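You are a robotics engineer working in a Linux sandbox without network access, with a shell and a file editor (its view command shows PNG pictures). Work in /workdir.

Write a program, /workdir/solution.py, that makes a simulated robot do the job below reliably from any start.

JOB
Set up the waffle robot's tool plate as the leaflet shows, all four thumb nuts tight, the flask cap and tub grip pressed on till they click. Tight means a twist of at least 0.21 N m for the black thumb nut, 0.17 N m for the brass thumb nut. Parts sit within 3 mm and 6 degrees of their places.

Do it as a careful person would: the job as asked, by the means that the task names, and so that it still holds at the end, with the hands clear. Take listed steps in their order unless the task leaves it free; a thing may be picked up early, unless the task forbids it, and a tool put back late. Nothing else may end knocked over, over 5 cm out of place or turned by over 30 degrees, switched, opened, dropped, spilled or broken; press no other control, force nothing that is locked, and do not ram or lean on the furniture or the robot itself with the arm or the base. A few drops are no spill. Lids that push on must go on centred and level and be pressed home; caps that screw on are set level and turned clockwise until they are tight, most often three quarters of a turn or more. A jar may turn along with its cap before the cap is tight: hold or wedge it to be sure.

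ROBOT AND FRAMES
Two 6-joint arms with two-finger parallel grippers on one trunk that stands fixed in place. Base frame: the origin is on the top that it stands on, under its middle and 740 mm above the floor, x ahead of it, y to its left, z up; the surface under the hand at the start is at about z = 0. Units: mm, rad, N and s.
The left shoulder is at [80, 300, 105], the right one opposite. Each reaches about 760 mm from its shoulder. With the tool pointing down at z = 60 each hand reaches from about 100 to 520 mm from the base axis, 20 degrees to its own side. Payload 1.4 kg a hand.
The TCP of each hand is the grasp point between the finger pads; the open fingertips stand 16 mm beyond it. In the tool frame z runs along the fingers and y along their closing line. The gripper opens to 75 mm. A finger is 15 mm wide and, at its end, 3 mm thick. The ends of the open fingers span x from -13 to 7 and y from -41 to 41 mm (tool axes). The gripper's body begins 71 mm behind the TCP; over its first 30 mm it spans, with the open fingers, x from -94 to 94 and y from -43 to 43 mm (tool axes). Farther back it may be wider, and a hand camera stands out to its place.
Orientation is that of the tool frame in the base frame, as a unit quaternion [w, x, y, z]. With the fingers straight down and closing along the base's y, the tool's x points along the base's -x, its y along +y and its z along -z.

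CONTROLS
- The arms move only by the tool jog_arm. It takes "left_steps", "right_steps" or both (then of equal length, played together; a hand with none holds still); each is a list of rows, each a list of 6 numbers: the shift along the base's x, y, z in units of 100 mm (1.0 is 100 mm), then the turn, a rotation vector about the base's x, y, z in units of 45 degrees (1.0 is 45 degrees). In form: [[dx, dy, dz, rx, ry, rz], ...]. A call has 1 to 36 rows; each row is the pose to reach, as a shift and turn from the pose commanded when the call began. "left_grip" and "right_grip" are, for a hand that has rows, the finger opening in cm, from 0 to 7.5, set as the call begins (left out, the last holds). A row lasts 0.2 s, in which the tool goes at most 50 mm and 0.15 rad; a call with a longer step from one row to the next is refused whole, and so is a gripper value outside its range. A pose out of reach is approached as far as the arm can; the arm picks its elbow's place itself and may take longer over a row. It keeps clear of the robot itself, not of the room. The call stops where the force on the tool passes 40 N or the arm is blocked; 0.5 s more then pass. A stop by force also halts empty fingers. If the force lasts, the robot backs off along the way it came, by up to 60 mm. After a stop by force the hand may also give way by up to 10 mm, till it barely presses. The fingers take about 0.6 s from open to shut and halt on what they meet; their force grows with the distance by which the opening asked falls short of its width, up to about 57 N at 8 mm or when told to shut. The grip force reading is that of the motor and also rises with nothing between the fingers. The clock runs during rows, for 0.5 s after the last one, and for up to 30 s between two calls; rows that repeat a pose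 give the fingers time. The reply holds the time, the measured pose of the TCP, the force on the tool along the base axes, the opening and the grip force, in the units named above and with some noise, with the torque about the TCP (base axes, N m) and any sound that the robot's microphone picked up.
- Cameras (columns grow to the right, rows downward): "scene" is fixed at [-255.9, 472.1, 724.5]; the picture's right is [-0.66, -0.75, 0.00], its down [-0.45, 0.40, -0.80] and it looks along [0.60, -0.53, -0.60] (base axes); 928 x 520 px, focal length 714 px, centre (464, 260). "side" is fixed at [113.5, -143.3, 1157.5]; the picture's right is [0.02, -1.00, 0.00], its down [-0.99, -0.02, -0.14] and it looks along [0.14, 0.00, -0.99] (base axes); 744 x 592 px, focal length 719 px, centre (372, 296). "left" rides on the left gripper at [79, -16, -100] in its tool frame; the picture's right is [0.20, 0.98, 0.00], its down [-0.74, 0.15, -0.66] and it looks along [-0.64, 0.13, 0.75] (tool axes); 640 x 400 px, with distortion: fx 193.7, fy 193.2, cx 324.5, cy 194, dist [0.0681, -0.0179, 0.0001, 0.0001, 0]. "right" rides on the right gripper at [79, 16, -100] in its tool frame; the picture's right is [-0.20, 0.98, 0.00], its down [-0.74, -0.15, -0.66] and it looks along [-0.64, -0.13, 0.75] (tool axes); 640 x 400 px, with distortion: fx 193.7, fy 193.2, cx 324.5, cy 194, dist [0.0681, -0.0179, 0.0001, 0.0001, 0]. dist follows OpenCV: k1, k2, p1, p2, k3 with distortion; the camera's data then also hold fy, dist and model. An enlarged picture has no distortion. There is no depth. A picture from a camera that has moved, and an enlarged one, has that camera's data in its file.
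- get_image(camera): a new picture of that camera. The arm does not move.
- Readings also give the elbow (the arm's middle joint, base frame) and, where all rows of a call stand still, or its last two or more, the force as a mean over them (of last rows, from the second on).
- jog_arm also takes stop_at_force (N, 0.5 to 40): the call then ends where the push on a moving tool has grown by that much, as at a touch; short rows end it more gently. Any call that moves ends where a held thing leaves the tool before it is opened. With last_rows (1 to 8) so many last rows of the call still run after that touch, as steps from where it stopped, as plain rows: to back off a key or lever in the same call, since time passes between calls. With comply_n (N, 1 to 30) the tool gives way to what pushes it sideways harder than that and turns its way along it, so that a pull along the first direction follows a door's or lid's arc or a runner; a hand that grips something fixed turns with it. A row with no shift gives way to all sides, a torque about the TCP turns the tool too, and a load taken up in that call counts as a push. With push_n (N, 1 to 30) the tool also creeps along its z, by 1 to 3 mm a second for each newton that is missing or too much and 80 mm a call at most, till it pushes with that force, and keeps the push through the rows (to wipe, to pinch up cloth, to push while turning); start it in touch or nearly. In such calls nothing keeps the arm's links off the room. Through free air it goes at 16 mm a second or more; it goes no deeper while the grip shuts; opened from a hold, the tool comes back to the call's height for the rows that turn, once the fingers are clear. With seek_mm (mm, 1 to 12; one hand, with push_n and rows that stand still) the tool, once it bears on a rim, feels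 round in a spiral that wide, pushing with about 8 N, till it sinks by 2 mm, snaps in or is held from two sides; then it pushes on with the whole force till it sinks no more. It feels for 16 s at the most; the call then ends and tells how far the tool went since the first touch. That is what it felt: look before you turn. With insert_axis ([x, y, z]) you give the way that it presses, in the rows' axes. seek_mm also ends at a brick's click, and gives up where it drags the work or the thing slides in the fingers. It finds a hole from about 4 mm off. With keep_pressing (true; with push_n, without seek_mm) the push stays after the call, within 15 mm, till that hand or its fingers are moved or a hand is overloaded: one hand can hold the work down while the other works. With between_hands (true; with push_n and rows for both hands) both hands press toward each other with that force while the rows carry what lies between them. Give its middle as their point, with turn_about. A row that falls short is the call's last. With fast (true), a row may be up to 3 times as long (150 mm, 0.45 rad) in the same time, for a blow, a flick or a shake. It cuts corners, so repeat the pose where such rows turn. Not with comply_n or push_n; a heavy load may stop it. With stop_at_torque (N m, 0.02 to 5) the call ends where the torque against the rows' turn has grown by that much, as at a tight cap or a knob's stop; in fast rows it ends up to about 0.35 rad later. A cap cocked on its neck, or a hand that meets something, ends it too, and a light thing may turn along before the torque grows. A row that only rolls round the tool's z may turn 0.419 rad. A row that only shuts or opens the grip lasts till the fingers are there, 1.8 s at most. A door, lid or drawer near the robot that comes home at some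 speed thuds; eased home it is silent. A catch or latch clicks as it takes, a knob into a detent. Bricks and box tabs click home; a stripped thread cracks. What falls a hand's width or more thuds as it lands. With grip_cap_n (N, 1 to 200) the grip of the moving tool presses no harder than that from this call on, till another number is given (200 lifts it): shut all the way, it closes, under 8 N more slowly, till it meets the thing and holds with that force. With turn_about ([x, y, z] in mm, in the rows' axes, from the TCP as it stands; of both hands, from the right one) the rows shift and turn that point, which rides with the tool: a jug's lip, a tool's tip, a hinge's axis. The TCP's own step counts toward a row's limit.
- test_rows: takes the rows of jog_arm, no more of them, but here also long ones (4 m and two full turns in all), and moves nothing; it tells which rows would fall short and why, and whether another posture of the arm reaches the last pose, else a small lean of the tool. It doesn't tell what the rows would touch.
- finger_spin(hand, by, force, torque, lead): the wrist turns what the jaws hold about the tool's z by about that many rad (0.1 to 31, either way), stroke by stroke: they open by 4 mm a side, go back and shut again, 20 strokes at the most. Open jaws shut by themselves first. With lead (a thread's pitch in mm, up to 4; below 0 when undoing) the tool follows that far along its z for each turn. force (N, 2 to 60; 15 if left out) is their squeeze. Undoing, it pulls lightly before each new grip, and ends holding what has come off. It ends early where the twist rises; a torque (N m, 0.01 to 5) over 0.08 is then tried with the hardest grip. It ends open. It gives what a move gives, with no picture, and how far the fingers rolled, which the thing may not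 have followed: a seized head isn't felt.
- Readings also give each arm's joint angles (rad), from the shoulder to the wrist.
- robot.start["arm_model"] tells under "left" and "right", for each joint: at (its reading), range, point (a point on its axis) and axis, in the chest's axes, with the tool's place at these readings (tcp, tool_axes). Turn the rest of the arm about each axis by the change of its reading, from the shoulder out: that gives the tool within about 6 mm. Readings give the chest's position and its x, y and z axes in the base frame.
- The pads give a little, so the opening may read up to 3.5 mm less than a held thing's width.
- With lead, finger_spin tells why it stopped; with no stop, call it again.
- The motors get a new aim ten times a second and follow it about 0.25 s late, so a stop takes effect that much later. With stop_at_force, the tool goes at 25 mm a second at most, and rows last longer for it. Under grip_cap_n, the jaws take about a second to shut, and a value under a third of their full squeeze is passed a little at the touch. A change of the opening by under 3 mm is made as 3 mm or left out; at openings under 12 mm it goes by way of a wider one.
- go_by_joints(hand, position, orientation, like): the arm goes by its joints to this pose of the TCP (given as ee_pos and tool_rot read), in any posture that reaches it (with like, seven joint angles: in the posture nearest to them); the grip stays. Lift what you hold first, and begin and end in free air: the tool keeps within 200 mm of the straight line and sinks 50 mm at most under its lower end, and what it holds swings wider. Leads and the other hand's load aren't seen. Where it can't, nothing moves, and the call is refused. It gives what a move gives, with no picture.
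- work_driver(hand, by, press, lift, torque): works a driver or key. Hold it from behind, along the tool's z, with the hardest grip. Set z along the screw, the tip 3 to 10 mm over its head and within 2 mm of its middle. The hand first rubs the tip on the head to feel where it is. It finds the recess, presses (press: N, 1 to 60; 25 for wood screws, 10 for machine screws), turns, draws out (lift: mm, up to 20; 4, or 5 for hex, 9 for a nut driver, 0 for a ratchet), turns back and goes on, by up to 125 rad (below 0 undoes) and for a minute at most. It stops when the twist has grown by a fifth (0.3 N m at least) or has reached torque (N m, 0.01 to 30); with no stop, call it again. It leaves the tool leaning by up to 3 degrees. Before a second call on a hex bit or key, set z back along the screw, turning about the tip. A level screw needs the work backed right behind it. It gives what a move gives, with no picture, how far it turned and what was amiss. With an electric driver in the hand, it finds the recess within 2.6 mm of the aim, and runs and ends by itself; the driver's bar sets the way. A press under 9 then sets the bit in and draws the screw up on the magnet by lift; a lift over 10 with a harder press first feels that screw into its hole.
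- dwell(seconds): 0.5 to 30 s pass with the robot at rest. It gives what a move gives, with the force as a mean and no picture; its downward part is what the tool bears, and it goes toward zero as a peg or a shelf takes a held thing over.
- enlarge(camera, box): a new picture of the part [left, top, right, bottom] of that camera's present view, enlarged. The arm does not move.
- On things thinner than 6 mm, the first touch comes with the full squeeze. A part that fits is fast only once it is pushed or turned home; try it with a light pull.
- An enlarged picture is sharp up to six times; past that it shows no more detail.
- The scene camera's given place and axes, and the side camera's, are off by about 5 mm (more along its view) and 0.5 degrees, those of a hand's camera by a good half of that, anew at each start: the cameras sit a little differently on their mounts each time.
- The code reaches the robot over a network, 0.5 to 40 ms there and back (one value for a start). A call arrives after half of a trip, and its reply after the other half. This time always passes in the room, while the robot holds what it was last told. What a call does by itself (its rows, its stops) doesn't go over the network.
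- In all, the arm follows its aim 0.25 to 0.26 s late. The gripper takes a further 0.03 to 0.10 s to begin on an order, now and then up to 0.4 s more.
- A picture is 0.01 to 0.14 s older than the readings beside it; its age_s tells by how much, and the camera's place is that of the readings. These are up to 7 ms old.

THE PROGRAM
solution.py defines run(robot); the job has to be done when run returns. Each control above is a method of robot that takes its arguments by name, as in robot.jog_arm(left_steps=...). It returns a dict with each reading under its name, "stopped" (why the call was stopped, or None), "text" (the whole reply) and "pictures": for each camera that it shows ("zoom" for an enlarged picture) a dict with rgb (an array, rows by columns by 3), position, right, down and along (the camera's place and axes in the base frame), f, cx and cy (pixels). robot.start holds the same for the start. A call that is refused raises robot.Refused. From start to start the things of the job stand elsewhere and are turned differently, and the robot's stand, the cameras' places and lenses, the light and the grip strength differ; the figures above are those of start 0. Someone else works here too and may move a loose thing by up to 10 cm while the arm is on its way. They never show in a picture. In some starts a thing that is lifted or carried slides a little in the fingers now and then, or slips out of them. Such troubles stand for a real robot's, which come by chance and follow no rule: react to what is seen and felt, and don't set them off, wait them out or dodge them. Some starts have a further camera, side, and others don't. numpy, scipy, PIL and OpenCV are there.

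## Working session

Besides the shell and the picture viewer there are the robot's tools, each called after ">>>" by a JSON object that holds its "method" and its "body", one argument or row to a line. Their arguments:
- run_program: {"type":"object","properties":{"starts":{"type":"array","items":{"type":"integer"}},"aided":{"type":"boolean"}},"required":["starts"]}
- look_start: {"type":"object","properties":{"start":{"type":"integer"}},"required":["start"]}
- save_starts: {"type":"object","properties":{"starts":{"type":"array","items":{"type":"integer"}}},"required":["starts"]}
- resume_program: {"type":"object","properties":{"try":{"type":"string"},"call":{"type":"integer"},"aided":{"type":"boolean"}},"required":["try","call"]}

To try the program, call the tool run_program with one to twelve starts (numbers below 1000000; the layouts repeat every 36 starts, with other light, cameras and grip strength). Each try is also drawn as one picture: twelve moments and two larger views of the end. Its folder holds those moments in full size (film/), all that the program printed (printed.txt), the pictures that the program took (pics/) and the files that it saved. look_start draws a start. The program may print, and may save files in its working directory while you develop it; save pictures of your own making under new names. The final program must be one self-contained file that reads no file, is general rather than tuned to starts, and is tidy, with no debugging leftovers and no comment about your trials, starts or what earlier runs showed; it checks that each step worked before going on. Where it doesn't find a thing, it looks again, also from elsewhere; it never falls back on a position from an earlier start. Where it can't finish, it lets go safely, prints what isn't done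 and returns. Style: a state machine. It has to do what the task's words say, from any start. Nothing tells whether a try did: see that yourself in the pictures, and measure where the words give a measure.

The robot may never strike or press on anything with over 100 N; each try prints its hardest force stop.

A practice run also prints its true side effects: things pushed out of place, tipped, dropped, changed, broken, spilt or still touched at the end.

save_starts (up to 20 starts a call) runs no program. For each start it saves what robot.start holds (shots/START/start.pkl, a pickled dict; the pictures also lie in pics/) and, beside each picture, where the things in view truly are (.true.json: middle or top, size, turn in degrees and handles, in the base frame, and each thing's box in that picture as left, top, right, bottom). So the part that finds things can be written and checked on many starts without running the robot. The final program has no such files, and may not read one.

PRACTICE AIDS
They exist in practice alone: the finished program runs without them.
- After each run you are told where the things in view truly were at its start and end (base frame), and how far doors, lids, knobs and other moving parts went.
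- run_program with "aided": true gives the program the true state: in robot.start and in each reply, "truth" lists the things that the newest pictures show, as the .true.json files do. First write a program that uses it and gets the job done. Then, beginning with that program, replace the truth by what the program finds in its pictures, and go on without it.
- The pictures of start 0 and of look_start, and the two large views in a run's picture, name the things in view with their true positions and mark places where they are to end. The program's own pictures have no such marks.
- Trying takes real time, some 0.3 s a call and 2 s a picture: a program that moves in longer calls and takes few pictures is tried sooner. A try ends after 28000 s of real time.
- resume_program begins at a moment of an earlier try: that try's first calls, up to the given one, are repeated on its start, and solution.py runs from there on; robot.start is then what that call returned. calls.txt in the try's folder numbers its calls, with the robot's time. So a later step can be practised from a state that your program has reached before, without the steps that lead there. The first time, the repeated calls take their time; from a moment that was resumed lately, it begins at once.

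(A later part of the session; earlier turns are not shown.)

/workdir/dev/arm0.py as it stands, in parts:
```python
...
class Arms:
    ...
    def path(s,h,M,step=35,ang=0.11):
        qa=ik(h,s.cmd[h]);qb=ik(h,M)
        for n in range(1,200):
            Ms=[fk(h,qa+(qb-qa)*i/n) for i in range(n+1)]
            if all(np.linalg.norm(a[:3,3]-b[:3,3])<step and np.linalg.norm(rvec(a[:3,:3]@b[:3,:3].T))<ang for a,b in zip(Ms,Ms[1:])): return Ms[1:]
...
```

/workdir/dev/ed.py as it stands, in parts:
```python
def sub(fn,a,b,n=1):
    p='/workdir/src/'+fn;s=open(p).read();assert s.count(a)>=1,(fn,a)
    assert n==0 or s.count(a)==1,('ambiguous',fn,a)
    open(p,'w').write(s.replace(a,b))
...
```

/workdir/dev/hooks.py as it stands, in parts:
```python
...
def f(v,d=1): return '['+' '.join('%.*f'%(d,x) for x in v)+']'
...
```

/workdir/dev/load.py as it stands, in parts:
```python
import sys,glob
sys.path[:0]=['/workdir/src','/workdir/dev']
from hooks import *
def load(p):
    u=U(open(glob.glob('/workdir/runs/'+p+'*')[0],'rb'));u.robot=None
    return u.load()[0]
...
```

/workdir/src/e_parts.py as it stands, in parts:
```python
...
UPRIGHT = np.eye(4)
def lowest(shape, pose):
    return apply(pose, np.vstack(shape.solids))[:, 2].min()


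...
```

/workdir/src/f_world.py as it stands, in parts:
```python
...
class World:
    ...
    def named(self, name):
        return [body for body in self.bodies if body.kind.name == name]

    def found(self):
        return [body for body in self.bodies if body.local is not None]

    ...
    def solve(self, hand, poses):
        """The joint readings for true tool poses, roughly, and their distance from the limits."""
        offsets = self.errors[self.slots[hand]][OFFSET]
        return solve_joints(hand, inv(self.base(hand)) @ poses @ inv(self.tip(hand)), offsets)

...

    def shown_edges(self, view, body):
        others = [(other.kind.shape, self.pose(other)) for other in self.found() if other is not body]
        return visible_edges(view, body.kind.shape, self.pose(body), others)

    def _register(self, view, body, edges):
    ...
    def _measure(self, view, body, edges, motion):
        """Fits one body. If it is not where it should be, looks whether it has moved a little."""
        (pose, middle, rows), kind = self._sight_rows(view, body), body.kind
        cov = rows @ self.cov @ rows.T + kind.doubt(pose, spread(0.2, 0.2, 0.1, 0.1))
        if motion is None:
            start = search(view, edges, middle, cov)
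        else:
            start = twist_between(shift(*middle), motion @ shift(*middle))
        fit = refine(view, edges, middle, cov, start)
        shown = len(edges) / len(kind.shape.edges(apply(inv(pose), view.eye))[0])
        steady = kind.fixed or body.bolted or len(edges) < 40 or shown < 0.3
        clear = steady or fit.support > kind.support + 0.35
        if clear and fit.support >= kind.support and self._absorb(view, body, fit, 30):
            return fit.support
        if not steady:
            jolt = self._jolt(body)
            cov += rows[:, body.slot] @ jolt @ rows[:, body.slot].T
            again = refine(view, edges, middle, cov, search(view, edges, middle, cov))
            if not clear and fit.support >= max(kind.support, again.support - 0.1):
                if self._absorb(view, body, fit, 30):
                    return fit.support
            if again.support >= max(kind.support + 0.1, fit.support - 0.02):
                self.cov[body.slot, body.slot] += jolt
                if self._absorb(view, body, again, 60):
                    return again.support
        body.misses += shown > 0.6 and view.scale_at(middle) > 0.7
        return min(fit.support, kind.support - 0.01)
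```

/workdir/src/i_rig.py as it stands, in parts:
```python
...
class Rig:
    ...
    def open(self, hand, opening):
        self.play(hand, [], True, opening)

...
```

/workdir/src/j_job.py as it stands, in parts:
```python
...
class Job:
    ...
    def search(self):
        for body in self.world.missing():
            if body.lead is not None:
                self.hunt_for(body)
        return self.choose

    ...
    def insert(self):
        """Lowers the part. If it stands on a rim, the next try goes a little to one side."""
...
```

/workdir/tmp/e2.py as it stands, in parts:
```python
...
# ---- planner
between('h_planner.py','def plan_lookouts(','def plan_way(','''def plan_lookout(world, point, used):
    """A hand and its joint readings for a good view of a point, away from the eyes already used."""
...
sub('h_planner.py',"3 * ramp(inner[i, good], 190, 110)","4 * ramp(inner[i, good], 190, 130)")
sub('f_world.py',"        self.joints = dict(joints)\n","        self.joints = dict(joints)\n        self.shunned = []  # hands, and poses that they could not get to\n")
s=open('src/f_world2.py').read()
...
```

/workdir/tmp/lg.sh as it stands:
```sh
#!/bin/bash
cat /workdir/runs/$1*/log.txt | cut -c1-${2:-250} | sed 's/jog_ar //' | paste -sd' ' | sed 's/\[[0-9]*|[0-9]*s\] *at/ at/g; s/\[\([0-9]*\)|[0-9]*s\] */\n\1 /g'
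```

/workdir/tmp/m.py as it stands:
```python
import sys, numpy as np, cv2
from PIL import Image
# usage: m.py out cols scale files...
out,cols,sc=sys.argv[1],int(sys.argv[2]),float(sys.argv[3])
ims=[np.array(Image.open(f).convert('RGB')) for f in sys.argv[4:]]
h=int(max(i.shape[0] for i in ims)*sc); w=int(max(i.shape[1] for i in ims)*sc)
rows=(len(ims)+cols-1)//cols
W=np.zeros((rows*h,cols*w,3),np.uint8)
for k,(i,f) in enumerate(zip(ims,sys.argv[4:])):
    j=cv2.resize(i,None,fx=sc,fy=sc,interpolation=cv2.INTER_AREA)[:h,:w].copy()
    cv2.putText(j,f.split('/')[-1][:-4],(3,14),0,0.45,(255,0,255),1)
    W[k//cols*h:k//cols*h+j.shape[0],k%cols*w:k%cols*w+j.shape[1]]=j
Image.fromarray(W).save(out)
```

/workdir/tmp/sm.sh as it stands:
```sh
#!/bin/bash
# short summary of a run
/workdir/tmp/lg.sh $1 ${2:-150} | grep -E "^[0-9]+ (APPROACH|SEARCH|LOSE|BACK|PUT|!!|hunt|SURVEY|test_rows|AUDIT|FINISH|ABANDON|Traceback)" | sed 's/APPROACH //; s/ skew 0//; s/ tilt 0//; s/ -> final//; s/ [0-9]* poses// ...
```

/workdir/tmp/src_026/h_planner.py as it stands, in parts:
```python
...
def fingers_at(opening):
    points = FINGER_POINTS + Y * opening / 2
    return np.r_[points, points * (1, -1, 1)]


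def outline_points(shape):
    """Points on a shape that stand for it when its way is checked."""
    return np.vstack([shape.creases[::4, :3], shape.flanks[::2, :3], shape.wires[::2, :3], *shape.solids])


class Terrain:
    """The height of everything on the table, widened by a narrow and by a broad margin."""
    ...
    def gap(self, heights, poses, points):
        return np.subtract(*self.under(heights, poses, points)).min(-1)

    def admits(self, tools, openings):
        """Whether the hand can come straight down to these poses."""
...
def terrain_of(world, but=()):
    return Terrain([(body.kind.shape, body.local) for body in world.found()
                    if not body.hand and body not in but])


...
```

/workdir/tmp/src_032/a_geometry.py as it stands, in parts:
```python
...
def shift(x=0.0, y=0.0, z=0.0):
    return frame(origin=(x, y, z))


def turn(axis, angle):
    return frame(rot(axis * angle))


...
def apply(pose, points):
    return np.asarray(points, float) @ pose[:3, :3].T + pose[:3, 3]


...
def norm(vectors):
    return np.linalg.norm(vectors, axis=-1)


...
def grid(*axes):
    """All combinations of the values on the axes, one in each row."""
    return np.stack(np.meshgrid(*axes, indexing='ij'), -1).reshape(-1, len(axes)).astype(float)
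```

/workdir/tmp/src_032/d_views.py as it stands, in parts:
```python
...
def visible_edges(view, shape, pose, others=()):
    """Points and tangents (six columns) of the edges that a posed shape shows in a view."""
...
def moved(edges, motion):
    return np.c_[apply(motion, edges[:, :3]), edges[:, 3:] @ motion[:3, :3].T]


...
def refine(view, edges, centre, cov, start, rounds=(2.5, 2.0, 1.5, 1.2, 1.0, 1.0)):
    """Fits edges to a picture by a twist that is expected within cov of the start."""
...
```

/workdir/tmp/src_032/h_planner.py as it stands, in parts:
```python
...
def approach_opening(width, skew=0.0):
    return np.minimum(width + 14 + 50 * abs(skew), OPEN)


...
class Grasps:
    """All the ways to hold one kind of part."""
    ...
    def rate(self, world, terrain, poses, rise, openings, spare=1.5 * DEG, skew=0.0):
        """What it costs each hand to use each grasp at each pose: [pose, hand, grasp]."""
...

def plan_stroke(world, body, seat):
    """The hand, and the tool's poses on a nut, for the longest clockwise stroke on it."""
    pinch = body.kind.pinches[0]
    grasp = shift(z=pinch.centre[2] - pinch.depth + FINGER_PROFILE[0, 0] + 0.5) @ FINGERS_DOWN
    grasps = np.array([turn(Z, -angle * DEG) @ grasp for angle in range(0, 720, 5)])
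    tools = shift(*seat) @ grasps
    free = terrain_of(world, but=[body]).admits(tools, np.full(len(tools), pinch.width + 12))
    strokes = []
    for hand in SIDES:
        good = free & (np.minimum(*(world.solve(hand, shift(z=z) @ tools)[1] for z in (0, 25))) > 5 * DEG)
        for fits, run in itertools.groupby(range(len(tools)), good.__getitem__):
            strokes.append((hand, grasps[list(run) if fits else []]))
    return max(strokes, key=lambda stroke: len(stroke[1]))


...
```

```bash
cd /workdir; for r in 025_start3 025_start5 026_start2 028_start15 033_start16 033_start17 033_start18 033_start49 033_start37; do echo "== $r"; tmp/sm.sh $r 110 | grep -B1 -A4 -E "SEARCH|LOSE|BACK|PUT|!!" | head -24; done
```

```text
== 025_start3
59 cradle right w58 at [327 -374 -0] 
64 SEARCH  
77 cradle right w58 at [298 -386 -0] 
102 holder left w58 at [383 90 -0] 
126 tub right w50 at [240 -463 0] 
149 flask right w21 tilt -9 at [451 -577 0] 
--
216 grip right w32 at [374 -24 12] 
305 PUT_BACK  
311 grip right w32 tilt 10 at [371 -11 12] 
314 SEARCH  
338 SURVEY  
453 BACK_OFF   at [-0.6 -0.3 -28.1] 
454 BACK_OFF   at [-0.6 -0.3 -28.1] 
455 BACK_OFF   at [-0.6 -0.3 -28.1] 
456 BACK_OFF   at [-0.6 -0.3 -28.1] 
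457 BACK_OFF   at [-0.6 -0.3 -28.1] 
458 BACK_OFF   at [-0.6 -0.3 -28.1] 
459 BACK_OFF   at [-0.6 -0.3 -28.1] 
460 BACK_OFF   at [-0.6 -0.3 -28.1] 
461 BACK_OFF   at [-0.6 -0.3 -28.1] 
== 025_start5
190 grip right w32 at [375 -24 12] 
332 PUT_BACK  
338 SEARCH  
363 SURVEY  
523 SURVEY  
653 BACK_OFF   at [-0.3 0.1 -28.9] 
654 BACK_OFF   at [-0.3 0.1 -28.9] 
655 BACK_OFF   at [-0.3 0.1 -28.9] 
656 BACK_OFF   at [-0.3 0.1 -28.9] 
657 BACK_OFF   at [-0.3 0.1 -28.9] 
658 BACK_OFF   at [-0.3 0.1 -28.9] 
659 BACK_OFF   at [-0.3 0.1 -28.9] 
660 BACK_OFF   at [-0.3 0.1 -28.9] 
661 BACK_OFF   at [-0.3 0.1 -28.9] 
== 026_start2
85 holder right w30 tilt 19 at [444 45 -0] 
90 SEARCH  
96 holder right w30 tilt 10 at [395 81 -0] 
121 tub right w50 tilt 29 skew 10 at [530 -636 0] -> [134 -5 0] 
143 tub right w50 at [134 -6 0] 
168 flask right w21 at [168 -668 0] 
== 028_start15
56 cradle right w30 at [382 -372 -0] 
61 SEARCH  
67 hunt cradle -> [303.9 -405.9 -0.2][0 1 -93] 14s 
73 hunt cradle -> [303.9 -405.9 -0.1][0 1 -93] 13s 
73 cradle right w58 at [304 -406 -0] 
96 holder left w30 tilt 10 at [479 103 -0] 
== 033_start16
624 grip left w32 tilt 19 at [127 -204 11] -> [267 75 11] 
630 !! Blocked 
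630 BACK_OFF  
640 grip left w32 tilt 39 at [127 -204 11] -> [267 75 11] 
662 grip right w32 tilt 49 at [268 75 11] -> [389 -94 12] 
684 grip right w32 at [390 -92 12] 
711 cap right w29 at [439 -288 -0] 
== 033_start17
199 nut right w28 at [163 -177 0] 
204 SEARCH  
212 hunt nut -> [180.8 -121.4 -0.4][1 0 11] 0.96 49 False 4s 
218 hunt nut -> [180.6 -121.1 0.1][1 0 11] 0.94 84 True 7s 
221 nut right w28 at [181 -121 0] 
283 nut right w28 at [460 -167 -0] 
== 033_start18
== 033_start49
== 033_start37
374 skewer left w12 at [171 88 -0] 
388 PUT_BACK  
396 skewer left w12 at [171 89 0] 
424 skewer left w12 tilt 9 at [439 551 0] -> [185 89 0] 
445 skewer left w12 at [183 88 -0] 
459 PUT_BACK  
467 skewer left w12 at [185 90 0] 
489 clamp left w36 at [468 332 -0] 
516 brass left w24 at [317 -126 0] 
590 tub right w50 tilt 19 at [325 -297 0] 
--
681 grip right w32 tilt 49 at [163 -13 11] -> [170 -1 0] 
697 PUT_BACK  
705 grip right w32 tilt 50 at [162 -9 11] -> [170 -1 0] 
720 PUT_BACK  
728 grip right w32 tilt 50 at [158 -6 11] -> [170 -1 0] 
742 PUT_BACK  
750 grip right w32 tilt 50 at [158 -5 11] -> [170 -1 0] 
764 PUT_BACK  
772 grip right w32 tilt 50 at [159 -5 11] -> [170 -1 0] 
795 grip left w32 at [170 -2 -1] 
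821 cap left w29 at [459 116 -0] 
848 brush left w30 tilt -10 at [315 -50 0] 
```

```bash
cd /workdir; tmp/lg.sh 033_start16 260 | awk '$1>=622 && $1<=640'; echo; tmp/lg.sh 033_start37 170 | awk '($1>=379 && $1<=388) || ($1>=453&&$1<=459) || ($1>=686&&$1<=722)' | grep -v "^[0-9]* [lr] "
```

```text
622 r 32 [-97.8 -431.6 186.3]  -> [197.6 -538.6 304.8] F [1 2 -4] M [-0.03 0.00 0.02] gap 26.4 0.1   t950  at [0.1 -0.4 0.9] 
624 APPROACH grip left w32 tilt 19 skew 0 at [127 -204 11] -> [267 75 11] 
625 l 36 [-63.5 -733.2 -200.5]  -> [130.5 -194.6 107.2] F [-1 4 -0] M [0.01 -0.05 0.05] gap 16.8 0.1   t959  at [-2.0 -0.8 -0.9] 
626 l 1 [0.0 0.0 0.0] {'left_grip': 4.6} -> [130.4 -194.6 107.6] F [0 -0 0] M [0.03 -0.01 0.02] gap 46.0 0.0   t960 
627 view 170 left plate 0.90 nut 0.91 cradle 0.94 grip 0.89 
628 l 4 [2.8 -2.6 -49.7]  -> [134.3 -197.0 53.8] F [1 -9 1] M [0.07 -0.08 0.07] gap 46.0 0.0   t962  at [1.2 -0.8 -2.4] 
629 view 171 left grip 0.94 
630 l 2 [-0.4 0.8 -20.5]  -> [132.5 -197.1 38.6] F [-0 -0 1] M [0.02 -0.03 0.03] gap 46.0 0.0  left hand out of reach, approached as far as the arm can: row 2 (row 2: the arm would meet the robot's body; short by 4.0 mm and 0.0 rad) t963  at [-0.8 -0.3 2.2] 
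630 !! Blocked 
630 BACK_OFF  
631 l 4 [0.7 1.9 29.5]  -> [134.5 -194.5 66.9] F [-1 2 -3] M [-0.05 -0.01 0.01] gap 46.0 0.2   t964  at [1.7 1.9 -1.7] 
638 view 172 left plate 0.95 cradle 0.98 grip 0.86 nut 0.92 tub 0.61 stand 1.00 
638 CHOOSE tub grip try 1 missing [] 
640 APPROACH grip left w32 tilt 39 skew 0 at [127 -204 11] -> [267 75 11] 

379 view 99 left skewer 0.95 plate 1.00 
381 view 100 left skewer 0.94 plate 1.00 
381 GRASP  
386 view 101 left plate 1.00 skewer 0.87 
386 held err [-130.8 -208.1 -18.2][-1.3 -0.6 -140.8] slide [-1.5 0.0 -1.2][-0.1 -1.2 0.4] 
386 CARRY  
388 view 102 left body 0.95 dock 0.97 holder 1.00 plate 0.98 skewer 0.93 
388 held err [-0.8 0.1 21.0][0.6 -2.6 -0.6] slide [-1.3 -0.2 -3.3][-0.6 -3.9 0.7] 
388 PUT_BACK  
457 view 122 left plate 1.00 skewer 0.91 
457 held err [-117.8 -167.7 -18.5][1.9 0.2 -165.0] slide [-0.3 0.0 -1.1][-0.3 1.6 -0.1] 
457 CARRY  
459 view 123 left body 0.93 dock 0.94 holder 1.00 skewer 0.99 plate 1.00 cap 0.88 skewer 0.94 
459 held err [0.5 2.0 19.4][0.3 -4.3 -0.8] slide [-0.1 -0.1 -2.3][-0.5 -2.9 0.5] 
459 PUT_BACK  
686 view 184 right grip 0.92 plate 0.81 
688 view 185 right grip 0.80 
688 GRASP  
695 view 186 right grip 0.98 
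695 held err [-6.8 -10.2 21.4][-81.8 94.4 -124.8] slide [0.1 -0.0 0.5][-0.0 0.0 -0.1] 
695 CARRY  
697 view 187 right grip 1.00 
697 held err [1.5 -4.4 3.7][-8.3 -5.4 0.5] slide [-7.2 -1.4 3.6][0.3 -9.8 -0.1] 
697 PUT_BACK  
700 RELEASE [-10.4 -5.2 15.1][-88.5 102.7 -114.3] 
703 view 188 right grip 0.93 
703 CHOOSE tub grip try 3 missing [] 
705 APPROACH grip right w32 tilt 50 skew 0 at [162 -9 11] -> [170 -1 0] 
708 view 189 right plate 0.83 nut 0.88 nut 0.80 cradle 0.89 holder 0.96 grip 0.80 
710 view 190 right grip 0.91 plate 0.77 
712 view 191 right grip 0.87 
712 GRASP  
718 view 192 right grip 0.96 
718 held err [-8.0 -10.4 19.1][-81.2 92.9 -125.9] slide [-1.0 -0.1 -1.6][-0.2 1.7 0.1] 
718 CARRY  
720 view 193 right grip 1.00 
720 held err [2.6 -5.3 4.8][-9.6 -7.6 0.3] slide [-8.7 -1.3 -0.1][-0.1 -10.7 0.1] 
720 PUT_BACK  
```

```bash
cd /workdir; tmp/lg.sh 033_start37 210 | awk '($1>=681&&$1<=700) || ($1>=772&&$1<=800)'; python3 tmp/m.py tmp/a.jpg 3 0.7 runs/033_start37/v{101,102,123,186,187,193}.jpg
```

```text
681 APPROACH grip right w32 tilt 49 skew 0 at [163 -13 11] -> [170 -1 0] 
682 r 20 [19.1 -6.8 49.7]  -> [181.3 -29.6 105.0] F [-1 -0 1] M [-0.10 0.01 -0.03] gap 32.2 0.1   t1040  at [1.6 0.1 -2.0] 
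683 r 1 [0.0 0.0 0.0] {'right_grip': 4.6} -> [181.6 -29.4 104.5] F [-1 -0 1] M [-0.04 0.02 -0.03] gap 46.3 0.1   t1041 
684 view 183 right plate 0.85 cradle 0.84 nut 0.86 nut 0.78 holder 0.97 grip 0.83 
685 r 4 [-0.5 2.1 -47.4]  -> [181.6 -28.5 57.2] F [-1 0 2] M [-0.07 -0.03 -0.04] gap 46.3 0.1   t1043  at [0.2 -1.4 -0.4] 
686 view 184 right grip 0.92 plate 0.81 
687 r 2 [-0.5 0.9 -20.1]  -> [180.3 -27.1 37.1] F [-0 -0 2] M [0.00 0.00 0.00] gap 46.3 0.1   t1044  at [-0.7 -0.1 -0.4] 
688 view 185 right grip 0.80 
688 GRASP  
689 r 1 [-0.8 -0.1 -5.6]  -> [179.9 -26.3 32.5] F [-0 -1 3] M [0.00 0.02 0.01] gap 46.3 0.0   t1045  at [0.2 0.8 0.9] 
690 r 1 [-1.0 -1.6 -0.2]  -> [178.7 -27.4 32.0] F [1 1 1] M [0.09 0.01 0.04] gap 46.3 0.0   t1046  at [-1.0 -0.3 0.4] 
691 r 1 [2.2 1.4 -0.3]  -> [180.4 -27.1 31.0] F [1 0 -1] M [0.02 -0.01 0.04] gap 46.3 0.0   t1046  at [0.7 0.0 -0.6] 
692 r 1 [-1.3 0.1 -3.6]  -> [179.8 -26.7 28.5] F [0 -0 2] M [-0.02 0.01 -0.05] gap 46.3 0.1   t1047  at [0.1 0.4 0.9] 
693 r 1 [0.0 0.0 0.0] {'grip_cap_n': 200.0, 'right_grip': 0.0} -> [179.7 -26.9 28.1] F [1 -1 3] M [-0.05 -0.03 0.00] gap 31.1 50.8   t1048 
694 r 2 [0.2 0.1 10.9]  -> [179.8 -26.4 38.3] F [-0 -0 -3] M [0.02 0.01 0.01] gap 31.1 51.0   t1049  at [0.1 0.6 2.2] 
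695 view 186 right grip 0.98 
695 held err [-6.8 -10.2 21.4][-81.8 94.4 -124.8] slide [0.1 -0.0 0.5][-0.0 0.0 -0.1] 
695 CARRY  
696 r 35 [-3.5 18.0 4.4]  -> [175.8 -8.3 44.0] F [-0 -0 2] M [0.04 0.02 0.01] gap 31.1 50.7   t1057  at [0.7 0.5 -0.4] 
697 view 187 right grip 1.00 
697 held err [1.5 -4.4 3.7][-8.3 -5.4 0.5] slide [-7.2 -1.4 3.6][0.3 -9.8 -0.1] 
697 PUT_BACK  
698 r 35 [2.8 -19.8 -1.7]  -> [179.5 -29.4 41.3] F [-1 -0 1] M [-0.08 0.03 0.00] gap 31.1 50.3   t1065  at [-0.3 -1.4 -0.7] 
699 r 1 [0.9 2.4 -8.5]  -> [180.2 -26.5 31.8] F [-0 0 2] M [-0.06 0.03 -0.03] gap 31.1 51.1   t1066  at [0.3 0.3 -1.0] 
700 r 2 [-0.4 -0.4 -3.3]  -> [180.6 -27.4 28.5] F [-1 -2 2] M [-0.06 -0.02 0.00] gap 31.1 50.9   t1067  at [0.7 -0.6 -0.3] 
700 RELEASE [-10.4 -5.2 15.1][-88.5 102.7 -114.3] 
772 APPROACH grip right w32 tilt 50 skew 0 at [159 -5 11] -> [170 -1 0] 
773 r 3 [-0.7 1.1 50.8]  -> [178.0 -20.7 108.0] F [3 1 -1] M [0.01 -0.02 0.03] gap 37.3 0.1   t1163  at [-0.2 1.5 0.1] 
774 r 1 [0.0 0.0 0.0] {'right_grip': 4.6} -> [177.6 -21.1 107.7] F [3 2 0] M [-0.02 -0.01 0.00] gap 46.3 0.0   t1164 
775 view 207 right plate 0.83 nut 0.78 nut 0.89 cradle 0.92 holder 0.96 grip 0.89 
776 r 4 [0.2 -1.8 -50.5]  -> [178.2 -22.5 57.5] F [1 0 3] M [-0.06 0.03 -0.04] gap 46.3 0.0   t1166  at [-0.2 0.6 -0.4] 
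777 view 208 right grip 0.95 plate 0.78 
778 r 2 [0.5 -0.9 -20.2]  -> [178.7 -24.0 37.7] F [-0 1 2] M [-0.07 -0.03 0.00] gap 46.3 0.1   t1167  at [0.1 -0.7 0.3] 
779 view 209 right grip 0.86 
779 GRASP  
780 r 1 [0.1 0.6 -6.1]  -> [178.1 -23.5 32.4] F [2 -0 2] M [0.01 -0.02 0.00] gap 46.3 0.0   t1168  at [-0.8 -0.4 0.6] 
781 r 1 [0.6 0.4 -0.1]  -> [178.6 -23.7 31.5] F [-4 -3 0] M [0.00 0.03 -0.01] gap 46.3 0.2   t1169  at [-0.3 -0.6 -0.3] 
782 r 1 [-0.1 0.2 -3.9]  -> [179.4 -23.3 28.2] F [-1 0 2] M [-0.08 -0.01 -0.03] gap 46.3 0.0   t1169  at [0.5 -0.2 0.4] 
783 r 1 [0.0 0.0 0.0] {'grip_cap_n': 200.0, 'right_grip': 0.0} -> [178.9 -23.4 28.0] F [0 0 3] M [-0.06 -0.01 -0.01] gap 31.1 51.1   t1170 
784 r 1 [0.3 -0.3 10.4]  -> [179.4 -23.2 36.9] F [-1 -0 -3] M [0.04 -0.01 -0.01] gap 31.1 51.2   t1171  at [0.5 0.3 0.9] 
785 view 210 right grip 0.99 
785 held err [-10.0 -4.8 19.9][-81.6 95.3 -125.1] slide [0.1 -0.1 0.3][-0.0 0.1 0.1] 
785 CARRY  
786 r 34 [-0.0 13.0 6.0]  -> [178.7 -10.0 44.8] F [-0 0 1] M [0.05 0.02 0.03] gap 31.1 51.1   t1178  at [0.6 0.1 -0.2] 
787 view 211 right grip 0.89 
787 held err [1.8 0.3 10.7][0.4 -0.2 0.5] slide [-0.3 0.3 0.6][0.1 0.2 -0.5] 
787 SET_DOWN  
788 r 1 [-2.0 0.1 -6.9]  -> [177.0 -9.9 38.5] F [-2 -0 1] M [0.04 -0.02 0.03] gap 31.1 50.4   t1179  at [-0.1 0.1 0.6] 
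789 r 3 [-0.1 0.1 -4.2]  -> [177.7 -10.7 32.6] F [-2 0 2] M [-0.11 0.01 0.01] gap 31.1 51.5   t1181  at [0.7 -0.7 -0.8] 
789 RELEASE [0.5 -0.8 -1.3][-0.1 0.3 -0.1] 
790 r 1 [0.0 0.0 0.0] {'right_grip': 3.7} -> [177.3 -10.5 31.6] F [1 1 1] M [-0.07 0.00 0.00] gap 37.1 0.0   t1182 
791 r 4 [0.6 -0.7 28.1]  -> [177.5 -11.4 58.8] F [1 1 -3] M [-0.02 -0.04 -0.03] gap 37.1 0.0   t1183  at [0.1 -0.6 -0.8] 
792 view 212 right grip 0.93 
792 CHOOSE tub grip try 7 missing [] 
793 r 26 [21.0 -528.7 244.2]  -> [200.5 -539.1 304.7] F [0 0 -2] M [0.01 -0.05 0.01] gap 37.1 0.0   t1189  at [3.0 -0.9 0.8] 
795 APPROACH grip left w32 tilt 0 skew 0 at [170 -2 -1] -> final 
796 l 27 [-26.8 -548.2 -202.3]  -> [169.7 -8.6 101.4] F [-0 2 -0] M [-0.03 0.00 -0.05] gap 25.7 0.1   t1196  at [-2.4 0.5 -1.5] 
797 l 1 [0.0 0.0 0.0] {'left_grip': 4.6} -> [170.0 -8.6 101.0] F [-1 3 -1] M [0.04 0.00 0.02] gap 45.7 0.1   t1196 
798 view 213 left plate 0.83 grip 0.82 
799 l 4 [2.4 -1.0 -48.9]  -> [172.5 -9.9 53.0] F [-1 0 2] M [0.06 -0.01 0.02] gap 45.7 0.1   t1198  at [0.9 -0.0 0.4] 
800 view 214 left grip 0.96 
```

View /workdir/tmp/a.jpg

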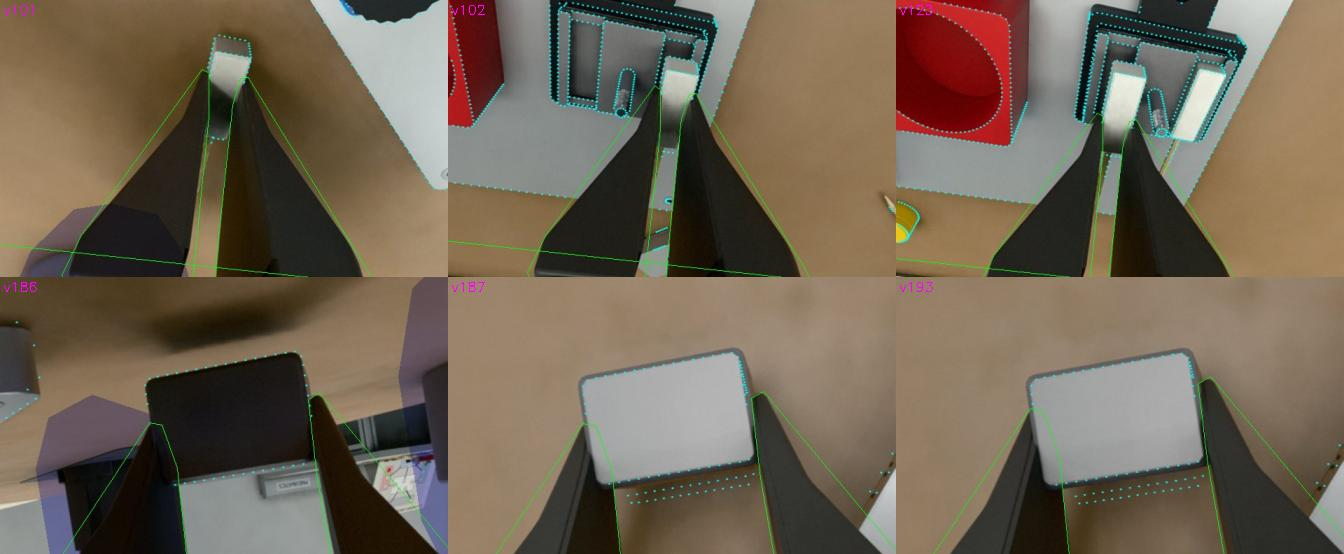

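```bash
cd /workdir; cat > tmp/slides.py <<'EOF'
import re,glob,sys,numpy as np
for fn in sorted(sum([glob.glob('/workdir/runs/%s*/log.txt'%a) for a in sys.argv[1:]],[])):
    prev=None;part='';view='';state='';gap=''
    for l in open(fn):
        m=re.search(r'APPROACH (\w+)',l)
        if m: part=m[1];prev=np.zeros(6)
        m=re.search(r'\] ([A-Z_]{4,})',l)
        if m: state=m[1]
        m=re.search(r'view (\d+) .*?%s (\S+)'%part,l)
        if m: view=m[1]+' '+m[2]
        m=re.search(r'gap (\S+)',l)
        if m: gap=m[1]
        m=re.search(r'slide \[(.*)\]\[(.*)\]',l)
        if m and prev is not None:
            s=np.array((m[1]+' '+m[2]).split(),float);d=s-prev;prev=s
            if np.linalg.norm(d[:3])>(2.5 if state=='GRASP' else 1.6) or np.linalg.norm(d[3:])>3: print(fn.split('/')[3],part,state,'v'+view,d.round(1).tolist(),gap)
EOF
python3 tmp/slides.py 026 028 032 033
```

```text
026_start2 tub GRASP v29 0.67 [-3.1, -0.4, -1.9, 1.7, -0.3, 2.7] 50.0
026_start4 flask GRASP v48 0.86 [-2.1, -0.6, -3.2, 0.6, 0.8, -0.3] 19.7
028_start10 brush GRASP v186 0.94 [0.8, -0.3, -2.8, 0.2, 0.0, 0.0] 28.3
028_start11 skewer CARRY v112 0.94 [1.0, -0.3, -1.1, 0.6, 4.3, -0.4] 10.8
028_start12 flask GRASP v145 0.97 [2.8, 0.1, -4.0, 0.0, 0.5, 0.0] 19.7
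028_start14 holder GRASP v22 0.92 [-1.3, -0.1, -2.7, 0.0, -0.2, 0.1] 57.4
032_start13 tub GRASP v147 0.69 [-1.4, -0.2, -2.1, 0.4, -0.1, 0.0] 49.4
032_start13 grip CARRY v173 1.00 [-7.0, 1.1, 2.7, -0.3, -9.9, 0.0] 31.1
032_start13 cap ALIGN v226 0.99 [0.1, 0.1, 0.5, 0.1, 3.0, 0.0] 27.8
032_start13 cap ALIGN v228 0.98 [0.7, 0.0, 0.2, -0.2, 4.1, 0.0] 27.8
032_start13 cap ALIGN v229 0.78 [5.5, -0.6, -4.6, 1.1, 17.5, -0.1] 27.8
033_start17 holder GRASP v19 0.87 [-1.3, -0.3, -2.2, 0.2, -0.7, 0.3] 29.2
033_start17 pull GRASP v196 0.86 [-4.3, -0.0, -2.9, 0.1, -0.8, -0.1] 35.5
033_start19 holder GRASP v25 0.89 [-0.6, -0.0, -3.0, -0.1, 0.2, 0.2] 57.4
033_start37 holder CARRY v20 0.94 [-1.7, -0.1, 5.7, 0.0, -4.1, 0.1] 57.4
033_start37 skewer CARRY v102 0.93 [0.2, -0.2, -2.1, -0.5, -2.7, 0.3] 11.0
033_start37 skewer CARRY v123 0.99 [0.2, -0.1, -1.2, -0.2, -4.5, 0.6] 11.0
033_start37 skewer CARRY v129 0.98 [-0.1, -0.2, -1.2, 0.0, -5.2, 0.7] 11.0
033_start37 grip CARRY v187 1.00 [-7.3, -1.4, 3.1, 0.3, -9.8, 0.0] 31.1
033_start37 grip CARRY v193 1.00 [-7.7, -1.2, 1.5, 0.1, -12.4, 0.0] 31.1
033_start37 grip CARRY v199 1.00 [-7.1, -1.2, 1.8, 0.2, -11.0, 0.0] 31.1
033_start37 grip CARRY v205 1.00 [-7.1, -1.3, 1.6, 0.3, -11.1, 0.2] 31.1
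```

```bash
cd /workdir; sed -n 1,258p src/d_views.py
```

```text
from c_shapes import *

# ------------------------------------------------------------------------------------- views


def picture_pose(picture):
    axes = np.array([picture['right'], picture['down'], picture['along']], float).T
    left, _, right = np.linalg.svd(axes)
    return frame(left @ right, picture['position'])


def lens_matrix(picture):
    return np.array([[picture['f'], 0, picture['cx'] - 0.5],
                     [0, picture.get('fy', picture['f']), picture['cy'] - 0.5], [0, 0, 1]])


def stitch(whole, tiles):
    """One undistorted picture from enlarged tiles, with the exposure of the whole picture."""
    focal = float(np.median([tile['f'] for tile in tiles]))
    starts = [-np.array([tile['cx'], tile['cy']]) / tile['f'] for tile in tiles]
    ends = [start + np.array(tile['rgb'].shape[1::-1]) / tile['f']
            for start, tile in zip(starts, tiles)]
    low, high = np.min(starts, 0), np.max(ends, 0)
    result = dict(whole, f=focal, fy=focal, cx=-low[0] * focal, cy=-low[1] * focal)
    size = tuple(int(extent) for extent in (high - low) * focal)

    def warped(picture):
        lens = np.array(picture.get('dist', np.zeros(5)))
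        u, v = cv2.initUndistortRectifyMap(lens_matrix(picture), lens, None, lens_matrix(result),
                                           size, cv2.CV_32F)
        height, width = picture['rgb'].shape[:2]
        rgb = cv2.remap(picture['rgb'], u, v, cv2.INTER_CUBIC, borderMode=cv2.BORDER_REPLICATE)
        return rgb.astype(np.float32), np.minimum(np.minimum(u, width - 1 - u),
                                                  np.minimum(v, height - 1 - v))

    backdrop, depth = warped(whole)
    total, weights = backdrop * 1e-3, np.full(depth.shape, 1e-3, np.float32)
    for tile in tiles:
        rgb, inside = warped(tile)
        shared = ((inside > 0) & (depth > 0) & (rgb[..., 0] < 240))[::4, ::4]
        gain = (backdrop[::4, ::4][shared].sum(0) + 1) / (rgb[::4, ::4][shared].sum(0) + 1)
        weight = np.clip(inside, 0, 30) ** 2
        total += rgb * gain * weight[..., None]
        weights += weight
    result['rgb'] = np.clip(total / weights[..., None], 0, 255).astype(np.uint8)
    result['blank'] = (weights < 0.5) & (depth < 0)
    return result


class View:
    """An undistorted picture with the present estimate of its camera's pose."""

    def __init__(self, camera, picture):
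        self.camera = camera
        self.given = picture_pose(picture)
        self.pose = self.given
        self.focal, self.centre = picture['f'], lens_matrix(picture)[:2, 2]
        self.rgb = picture['rgb']
        self.size = np.array(self.rgb.shape[1::-1])
        self.blocked = picture.get('blank', np.zeros(self.rgb.shape[:2])).astype(np.uint8)
        self.screens = []  # (shape, pose in the camera's frame) of the camera's own hand
        self.cache = {}

    @property
    def eye(self):
        return self.pose[:3, 3]

    def project(self, points):
        """Pixels and depths of points."""
        local = (points - self.eye) @ self.pose[:3, :3]
        depth = np.maximum(local[..., 2], 1e-3)
        return local[..., :2] / depth[..., None] * self.focal + self.centre, depth

    def scale_at(self, point):
        """Pixels for each mm at a point."""
        return self.focal / max(self.project(point)[1], 30.0)

    def lookup(self, image, pixels):
        """The image's values at the pixels; it may be a reduced copy of the picture."""
        ratio = image.shape[1] / self.size[0]
        u = np.clip((pixels[..., 0] + 0.5) * ratio, 0, image.shape[1] - 1).astype(np.int32)
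        v = np.clip((pixels[..., 1] + 0.5) * ratio, 0, image.shape[0] - 1).astype(np.int32)
        return image[v, u]

    def within(self, pixels, margin=3):
        return ((pixels > margin) & (pixels < self.size - 1 - margin)).all(-1)

    def shows(self, points):
        """Which points lie in the picture, clear of the robot's arms."""
        pixels, depth = self.project(points)
        return self.within(pixels) & (depth > 20) & (self.lookup(self.blocked, pixels) == 0)

    def fill(self, image, corners, value=1):
        """Paints the outline of a convex solid."""
        pixels, depth = self.project(corners)
        pixels = np.clip(pixels[depth > 10], -3e4, 3e4)
        if len(pixels) > 2:
            cv2.fillConvexPoly(image, cv2.convexHull(pixels.round().astype(np.int32)), value)

    def smooth(self, sigma):
        if ('smooth', sigma) not in self.cache:
            blurred = cv2.GaussianBlur(self.rgb.astype(np.float32), (0, 0), sigma)
            self.cache['smooth', sigma] = blurred
        return self.cache['smooth', sigma]

    def edge_field(self, blur):
        """Edges as vectors at twice their normal's angle, spread over about so many pixels."""
        level = int(np.clip(round(2 * np.log2(max(blur, 1.0))), 0, 11))
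        if ('field', level) not in self.cache:
            sigma = 2 ** (level / 2)
            step = max(1, int(sigma / 2))
            image = self._thin_edges()
            if step > 1:
                image = cv2.resize(image, None, fx=1 / step, fy=1 / step,
                                   interpolation=cv2.INTER_AREA)
            image = cv2.GaussianBlur(image, (0, 0), sigma / step) * (2.5 * sigma)
            image /= np.maximum(1, np.hypot(image[..., :1], image[..., 1:]))
            image[[0, -1]], image[:, [0, -1]] = 0, 0
            self.cache['field', level] = np.ascontiguousarray(image).view(np.complex64)[..., 0]
        return self.cache['field', level]

    def _thin_edges(self):
        if 'thin' not in self.cache:
            image = self.smooth(1.2)
            floor = cv2.transform(image, np.full((1, 3), 0.05 / 3))[..., None] + 4
            gx, gy = (cv2.Sobel(image, -1, *order) * 0.225 / floor for order in ((1, 0), (0, 1)))
            thin = cv2.Canny((gx * 200).astype(np.int16), (gy * 200).astype(np.int16), 50, 90,
                             L2gradient=True)
            where = np.nonzero((thin > 0) & (self.blocked == 0))
            gx, gy = gx[where], gy[where]
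            xx, xy, yy = (gx * gx).sum(1), (gx * gy).sum(1), (gy * gy).sum(1)
            self.cache['thin'] = np.zeros((*thin.shape, 2), np.float32)
            self.cache['thin'][where] = np.c_[xx - yy, 2 * xy] / (xx + yy + 0.6)[:, None]
        return self.cache['thin']

    def nearest_edges(self, pixels, normals, reach):
        """How far along each normal the likeliest edge lies (pixels), and its strength (0 to 1)."""
        sigma, step = (0.7, 0.5) if reach < 5 else (1.2, 1.0) if reach < 12 else (2.0, 2.0)
        count = int(np.ceil(reach / step)) + 2
        offsets = np.arange(-count, count + 1) * step
        line = pixels[:, None] + normals[:, None] * offsets[:, None]
        profile = 0
        for aside in (-1.5, 0, 1.5):
            spots = (line + aside * sigma * normals[:, None, ::-1] * (1, -1)).astype(np.float32)
            profile = profile + cv2.remap(self.smooth(sigma), spots, None, cv2.INTER_LINEAR,
                                          borderMode=cv2.BORDER_REPLICATE) / 3
        slope = norm(profile[:, 2:] - profile[:, :-2]) * (sigma + 0.6) / (2 * step)
        before, here, after, offsets = slope[:, :-2], slope[:, 1:-1], slope[:, 2:], offsets[2:-2]
        contrast = (here / (profile[:, 2:-2].mean(2) * 0.05 + 4)) ** 2
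        strength = np.where((here >= before) & (here > after), contrast / (contrast + 1), 0)
        merit = strength * (here / (here.max(1, keepdims=True) + 1e-6)) ** 0.3
        best = np.arange(len(pixels)), (merit * np.exp(-1.4 * (offsets / reach) ** 2)).argmax(1)
        bend = np.minimum(before[best] - 2 * here[best] + after[best], -1e-6)
        fraction = np.clip(0.5 * (before[best] - after[best]) / bend, -0.5, 0.5)
        return offsets[best[1]] + step * fraction, strength[best]


def visible_edges(view, shape, pose, others=()):
    """Points and tangents (six columns) of the edges that a posed shape shows in a view."""
    points, tangents = shape.edges(apply(inv(pose), view.eye))
    edges = np.c_[apply(pose, points), tangents @ pose[:3, :3].T]
    sight = unit(edges[:, :3] - view.eye)
    edges = edges[view.shows(edges[:, :3]) & (abs((sight * edges[:, 3:]).sum(1)) < 0.96)]
    screens = [(other, view.pose @ place, 1.0) for other, place in view.screens]
    for other, place, grow in screens + [(*each, 0.3) for each in others]:
        if len(edges):
            back = inv(place)
            edges = edges[~other.hides(apply(back, edges[:, :3]), apply(back, view.eye), grow)]
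    return edges


def moved(edges, motion):
    return np.c_[apply(motion, edges[:, :3]), edges[:, 3:] @ motion[:3, :3].T]


def about(point, twist):
    """The motion of a twist about a point."""
    return nudged(shift(*point), twist) @ shift(*-point)


def edge_normals(view, edges):
    """The edges' pixels, their normals in the picture, and the pixels that a mm moves them."""
    pixels, depth = view.project(edges[:, :3])
    normals = unit(view.project(edges[:, :3] + 0.1 * edges[:, 3:])[0] - pixels)[:, ::-1] * (-1, 1)
    axes = view.pose[:3, :3]
    off_axis = ((pixels - view.centre) * normals).sum(1)[:, None]
    return pixels, normals, (normals @ axes[:, :2].T * view.focal - off_axis * axes[:, 2]) / depth[:, None]


def doubled(normals):
    """Multiplying an edge field by these and taking the real part tells how well it agrees."""
    return ((normals[..., 0] - 1j * normals[..., 1]) ** 2).astype(np.complex64)


def edge_spread(view, edges, centre, cov):
    """The standard deviation (pixels) that an uncertain twist gives the edges' places."""
    gains = edge_normals(view, edges)[2]
    rows = np.c_[gains, np.cross(edges[:, :3] - centre, gains)]
    return float(np.sqrt(np.percentile(((rows @ cov) * rows).sum(1), 90)))


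def search(view, edges, centre, cov):
    """The likely twist about a centre that lays the edges best on those of the picture."""
    spread = edge_spread(view, edges, centre, cov)
    finest = max(1.5, 0.6 * view.scale_at(centre))
    if spread < finest:
        return np.zeros(6)
    random = np.random.default_rng(0)
    edges = edges[random.permutation(len(edges))[:260]]
    agreement = doubled(edge_normals(view, edges)[1])
    values, vectors = np.linalg.eigh(cov)
    root = vectors * np.sqrt(np.maximum(values, 0))
    seeds, width, count = np.zeros((1, 6)), 1.2, 3000 if spread > 5 * finest else 800
    while True:
        blur = max(finest, spread * width / 4.5)
        draws = np.r_[seeds, np.repeat(seeds, count // len(seeds), 0)]
        draws[len(seeds):] += width * random.standard_normal((len(draws) - len(seeds), 6))
        twists = draws @ root.T
        turns = Rotation.from_rotvec(twists[:, 3:]).as_matrix()
        points = (edges[:, :3] - centre) @ turns.transpose(0, 2, 1) + centre + twists[:, None, :3]
        scores = (view.lookup(view.edge_field(blur), view.project(points)[0]) * agreement).real
        order = np.argsort(0.002 * (draws ** 2).sum(1) - scores.mean(1))
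        if spread * width < 1.5 * finest:
            return twists[order[0]]
        seeds, width, count = draws[order[:12]], width / 2.2, 720


@dataclass
class Fit:
    """Where a picture puts some edges."""
    motion: np.ndarray  # takes them from where they were expected to where they are seen
    information: np.ndarray  # of a further twist about the moved centre
    pull: np.ndarray  # the information times the further twist that the picture alone asks for
    support: float  # the share of the edges that the picture shows


def refine(view, edges, centre, cov, start, rounds=(2.5, 2.0, 1.5, 1.2, 1.0, 1.0)):
    """Fits edges to a picture by a twist that is expected within cov of the start."""
    scale = view.scale_at(centre)
    twist, unit_reach = np.zeros(6), max(2.0, 0.8 * scale)
    for widen in rounds:
        motion = about(centre + start[:3], twist) @ about(centre, start)
        now = moved(edges, motion)
        pixels, normals, gains = edge_normals(view, now)
        offsets, strengths = view.nearest_edges(pixels, normals, unit_reach * widen)
        closeness = 1 / (1 + (offsets / (0.35 * unit_reach * widen)) ** 2)
        weights = strengths * closeness / (3 * (0.4 ** 2 + (0.12 * scale) ** 2))
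        rows = np.c_[gains, np.cross(now[:, :3] - apply(motion, centre), gains)]
        information, pull = rows.T @ (rows * weights[:, None]), rows.T @ (weights * offsets)
        twist = np.linalg.solve(np.eye(6) + cov @ information, cov @ (pull + information @ twist))
    near = np.exp(-(offsets / (0.6 * unit_reach)) ** 4)
    return Fit(motion, information, pull, float(np.mean(np.minimum(1, 1.6 * strengths) * near)))


def ball_points(centre, radius):
    return centre + radius * unit(grid(*[(-1, 0, 1)] * 3))
```

```bash
cd /workdir; cat > tmp/e1.py <<'EOF'
import sys; sys.path.insert(0,'/workdir/dev')
from ed import *
sub('f_world.py','''    def shown_edges(self, view, body):
        others = [(other.kind.shape, self.pose(other)) for other in self.found() if other is not body]
        return visible_edges(view, body.kind.shape, self.pose(body), others)
''','''    def shown_edges(self, view, body, motion=UPRIGHT):
        """The edges of a body that a view shows, or would show after a motion."""
        others = [(other.kind.shape, self.pose(other)) for other in self.found() if other is not body]
        return moved(visible_edges(view, body.kind.shape, motion @ self.pose(body), others), inv(motion))
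''')
sub('f_world.py','''            again = refine(view, edges, middle, cov, search(view, edges, middle, cov))
''','''            start = search(view, edges, middle, cov)
            again = refine(view, edges, middle, cov, start)
            edges = self.shown_edges(view, body, again.motion)
            if len(edges) >= 20:
                again = refine(view, edges, middle, cov, start)
''')
sub('h_planner.py','''def plan_stroke(''','''FORK = 10.0  # the opening with which a part is pushed
FORKS = grid(range(-30, 31, 10), range(-40, 41, 10), (0, 180)) * DEG  # lean, cant and roll


def plan_shoves(world, body, grasps):
    """Ways to push a part to where it can be gripped, the best first: hand, tool's pose and shift."""
    kind, pose, shoves = body.kind, body.local, []
    everything, others = terrain_of(world), terrain_of(world, but=[body])
    forks = np.array([turn(Y, lean) @ turn(X, cant) @ turn(Z, roll) @ FINGERS_DOWN @ shift(z=-8)
                      for lean, cant, roll in FORKS])
    forks[:, 2, 3] += lowest(kind.shape, pose) + 3 - Terrain.gap(np.zeros(Terrain.SIZE), forks, fingers_at(FORK))
    middle, openings = apply(pose, Z * np.mean(kind.core[2:])), np.full(len(forks), FORK)
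    for bearing in np.arange(0, 360, 15) * DEG:
        ahead = rot(Z * bearing) @ X
        tools = shift(*(middle - ahead * (2 * kind.shape.radius + 20))[:2]) @ turn(Z, bearing) @ forks
        for _ in range(int(kind.shape.radius + 10)):
            tools[everything.gap(everything.narrow, shift(*6 * ahead) @ tools, fingers_at(FORK)) > 1, :3, 3] += 2 * ahead
        free = np.array([everything.admits(tools, openings)] * 2)
        for length in range(0, 101, 10):
            ends, there = shift(*(length + 8) * ahead) @ tools, shift(*length * ahead) @ pose
            spares = np.array([np.minimum(*(world.solve(hand, shift(z=z) @ each)[1] for z, each in ((0, tools), (15, ends))))
                               for hand in SIDES])
            free &= others.admits(ends, openings) & (spares > 2 * DEG)
            if not free.any() or others.gap(others.bare, there, outline_points(kind.shape)) < -1:
                break
            if length in (40, 70, 100):
                ease = grasps.rate(world, others, there @ kind.symmetries, 15, approach_opening(grasps.widths)).min()
                shoves += [(ease + length / 40 + 4 * norm(FORKS[j, :2]) ** 2, list(SIDES)[i], tools[j], length * ahead)
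                           for i, j in np.argwhere(free & np.isfinite(ease))]
    return [shove[1:] for shove in sorted(shoves, key=lambda shove: shove[0])]


def plan_stroke(''')
EOF
python3 tmp/e1.py; cat > tmp/q.py <<'EOF'
import sys; sys.path.insert(0,'/workdir/dev')
from load import *
J=load('033_start19/s0480_choose');w=J.world;b=w.named('brass')[0]
t=time.time();S=plan_shoves(w,b,Grasps(b.kind));print(len(S),time.time()-t)
for h,T,d in S[:25]: print(h,f(T[:3,3],0),f(T[:3,2],2),f(T[:3,0],2),f(d,0),f(w.solve(h,T)[0]/DEG,0))
EOF
python3 tmp/q.py
```

```text
28 1.3744409084320068
left [138 283 21] [-0.50 0.00 -0.87] [-0.00 -1.00 0.00] [0 70 0] [6 -2 51 -15 7 81]
left [138 293 21] [-0.50 0.00 -0.87] [0.00 1.00 -0.00] [0 70 0] [-18 -1 50 -16 -6 -78]
left [138 283 21] [-0.50 0.15 -0.85] [-0.00 -0.98 -0.17] [0 70 0] [-2 -3 50 -13 11 93]
left [138 294 21] [-0.50 -0.15 -0.85] [0.00 0.98 -0.17] [0 70 0] [-10 -4 50 -14 -10 -90]
left [138 283 21] [-0.50 0.00 -0.87] [-0.00 -1.00 0.00] [0 100 0] [6 -2 51 -15 7 81]
left [138 293 21] [-0.50 0.00 -0.87] [0.00 1.00 -0.00] [0 100 0] [-18 -1 50 -16 -6 -78]
left [131 342 21] [-0.48 -0.13 -0.87] [0.26 -0.97 0.00] [26 -97 0] [32 -1 49 -16 12 71]
left [138 283 21] [-0.50 0.15 -0.85] [-0.00 -0.98 -0.17] [0 100 0] [-2 -3 50 -13 11 93]
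left [129 349 21] [-0.44 -0.27 -0.85] [-0.25 0.95 -0.17] [26 -97 0] [15 -3 50 -13 -5 -99]
left [130 346 21] [-0.44 -0.27 -0.85] [0.25 -0.95 0.17] [26 -97 0] [40 3 48 -17 8 60]
left [131 341 21] [-0.52 0.02 -0.85] [0.25 -0.95 -0.17] [26 -97 0] [24 -3 50 -14 17 83]
left [138 284 22] [-0.50 0.30 -0.81] [-0.00 -0.94 -0.34] [0 70 0] [-10 -2 49 -10 15 105]
left [138 284 22] [-0.50 0.30 -0.81] [-0.00 -0.94 -0.34] [0 100 0] [-10 -2 49 -10 15 105]
left [129 350 22] [-0.41 -0.42 -0.81] [-0.24 0.91 -0.34] [26 -97 0] [24 -2 49 -10 -9 -112]
left [130 284 21] [-0.55 0.42 -0.72] [-0.24 -0.91 -0.34] [18 68 0] [-16 7 47 -8 18 100]
left [138 352 21] [-0.50 0.00 -0.87] [0.00 1.00 0.00] [-0 -100 0] [0 -3 51 -15 4 -94]
left [138 342 21] [-0.50 0.00 -0.87] [-0.00 -1.00 0.00] [-0 -100 0] [24 0 48 -17 15 65]
left [138 351 21] [-0.50 -0.15 -0.85] [0.00 0.98 -0.17] [-0 -100 0] [8 -3 50 -12 -1 -106]
left [138 353 21] [-0.50 0.15 -0.85] [0.00 0.98 0.17] [-0 -100 0] [-7 -1 52 -17 8 -83]
left [138 341 21] [-0.50 0.15 -0.85] [-0.00 -0.98 -0.17] [-0 -100 0] [16 -3 49 -16 20 76]
left [131 342 21] [-0.48 -0.13 -0.87] [0.26 -0.97 0.00] [18 -68 0] [32 -1 49 -16 12 71]
left [129 349 21] [-0.44 -0.27 -0.85] [-0.25 0.95 -0.17] [18 -68 0] [15 -3 50 -13 -5 -99]
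left [130 346 21] [-0.44 -0.27 -0.85] [0.25 -0.95 0.17] [18 -68 0] [40 3 48 -17 8 60]
left [131 341 21] [-0.52 0.02 -0.85] [0.25 -0.95 -0.17] [18 -68 0] [24 -3 50 -14 17 83]
left [132 292 20] [-0.62 0.17 -0.77] [0.26 0.97 -0.00] [10 39 0] [-25 8 47 -12 -3 -86]
```

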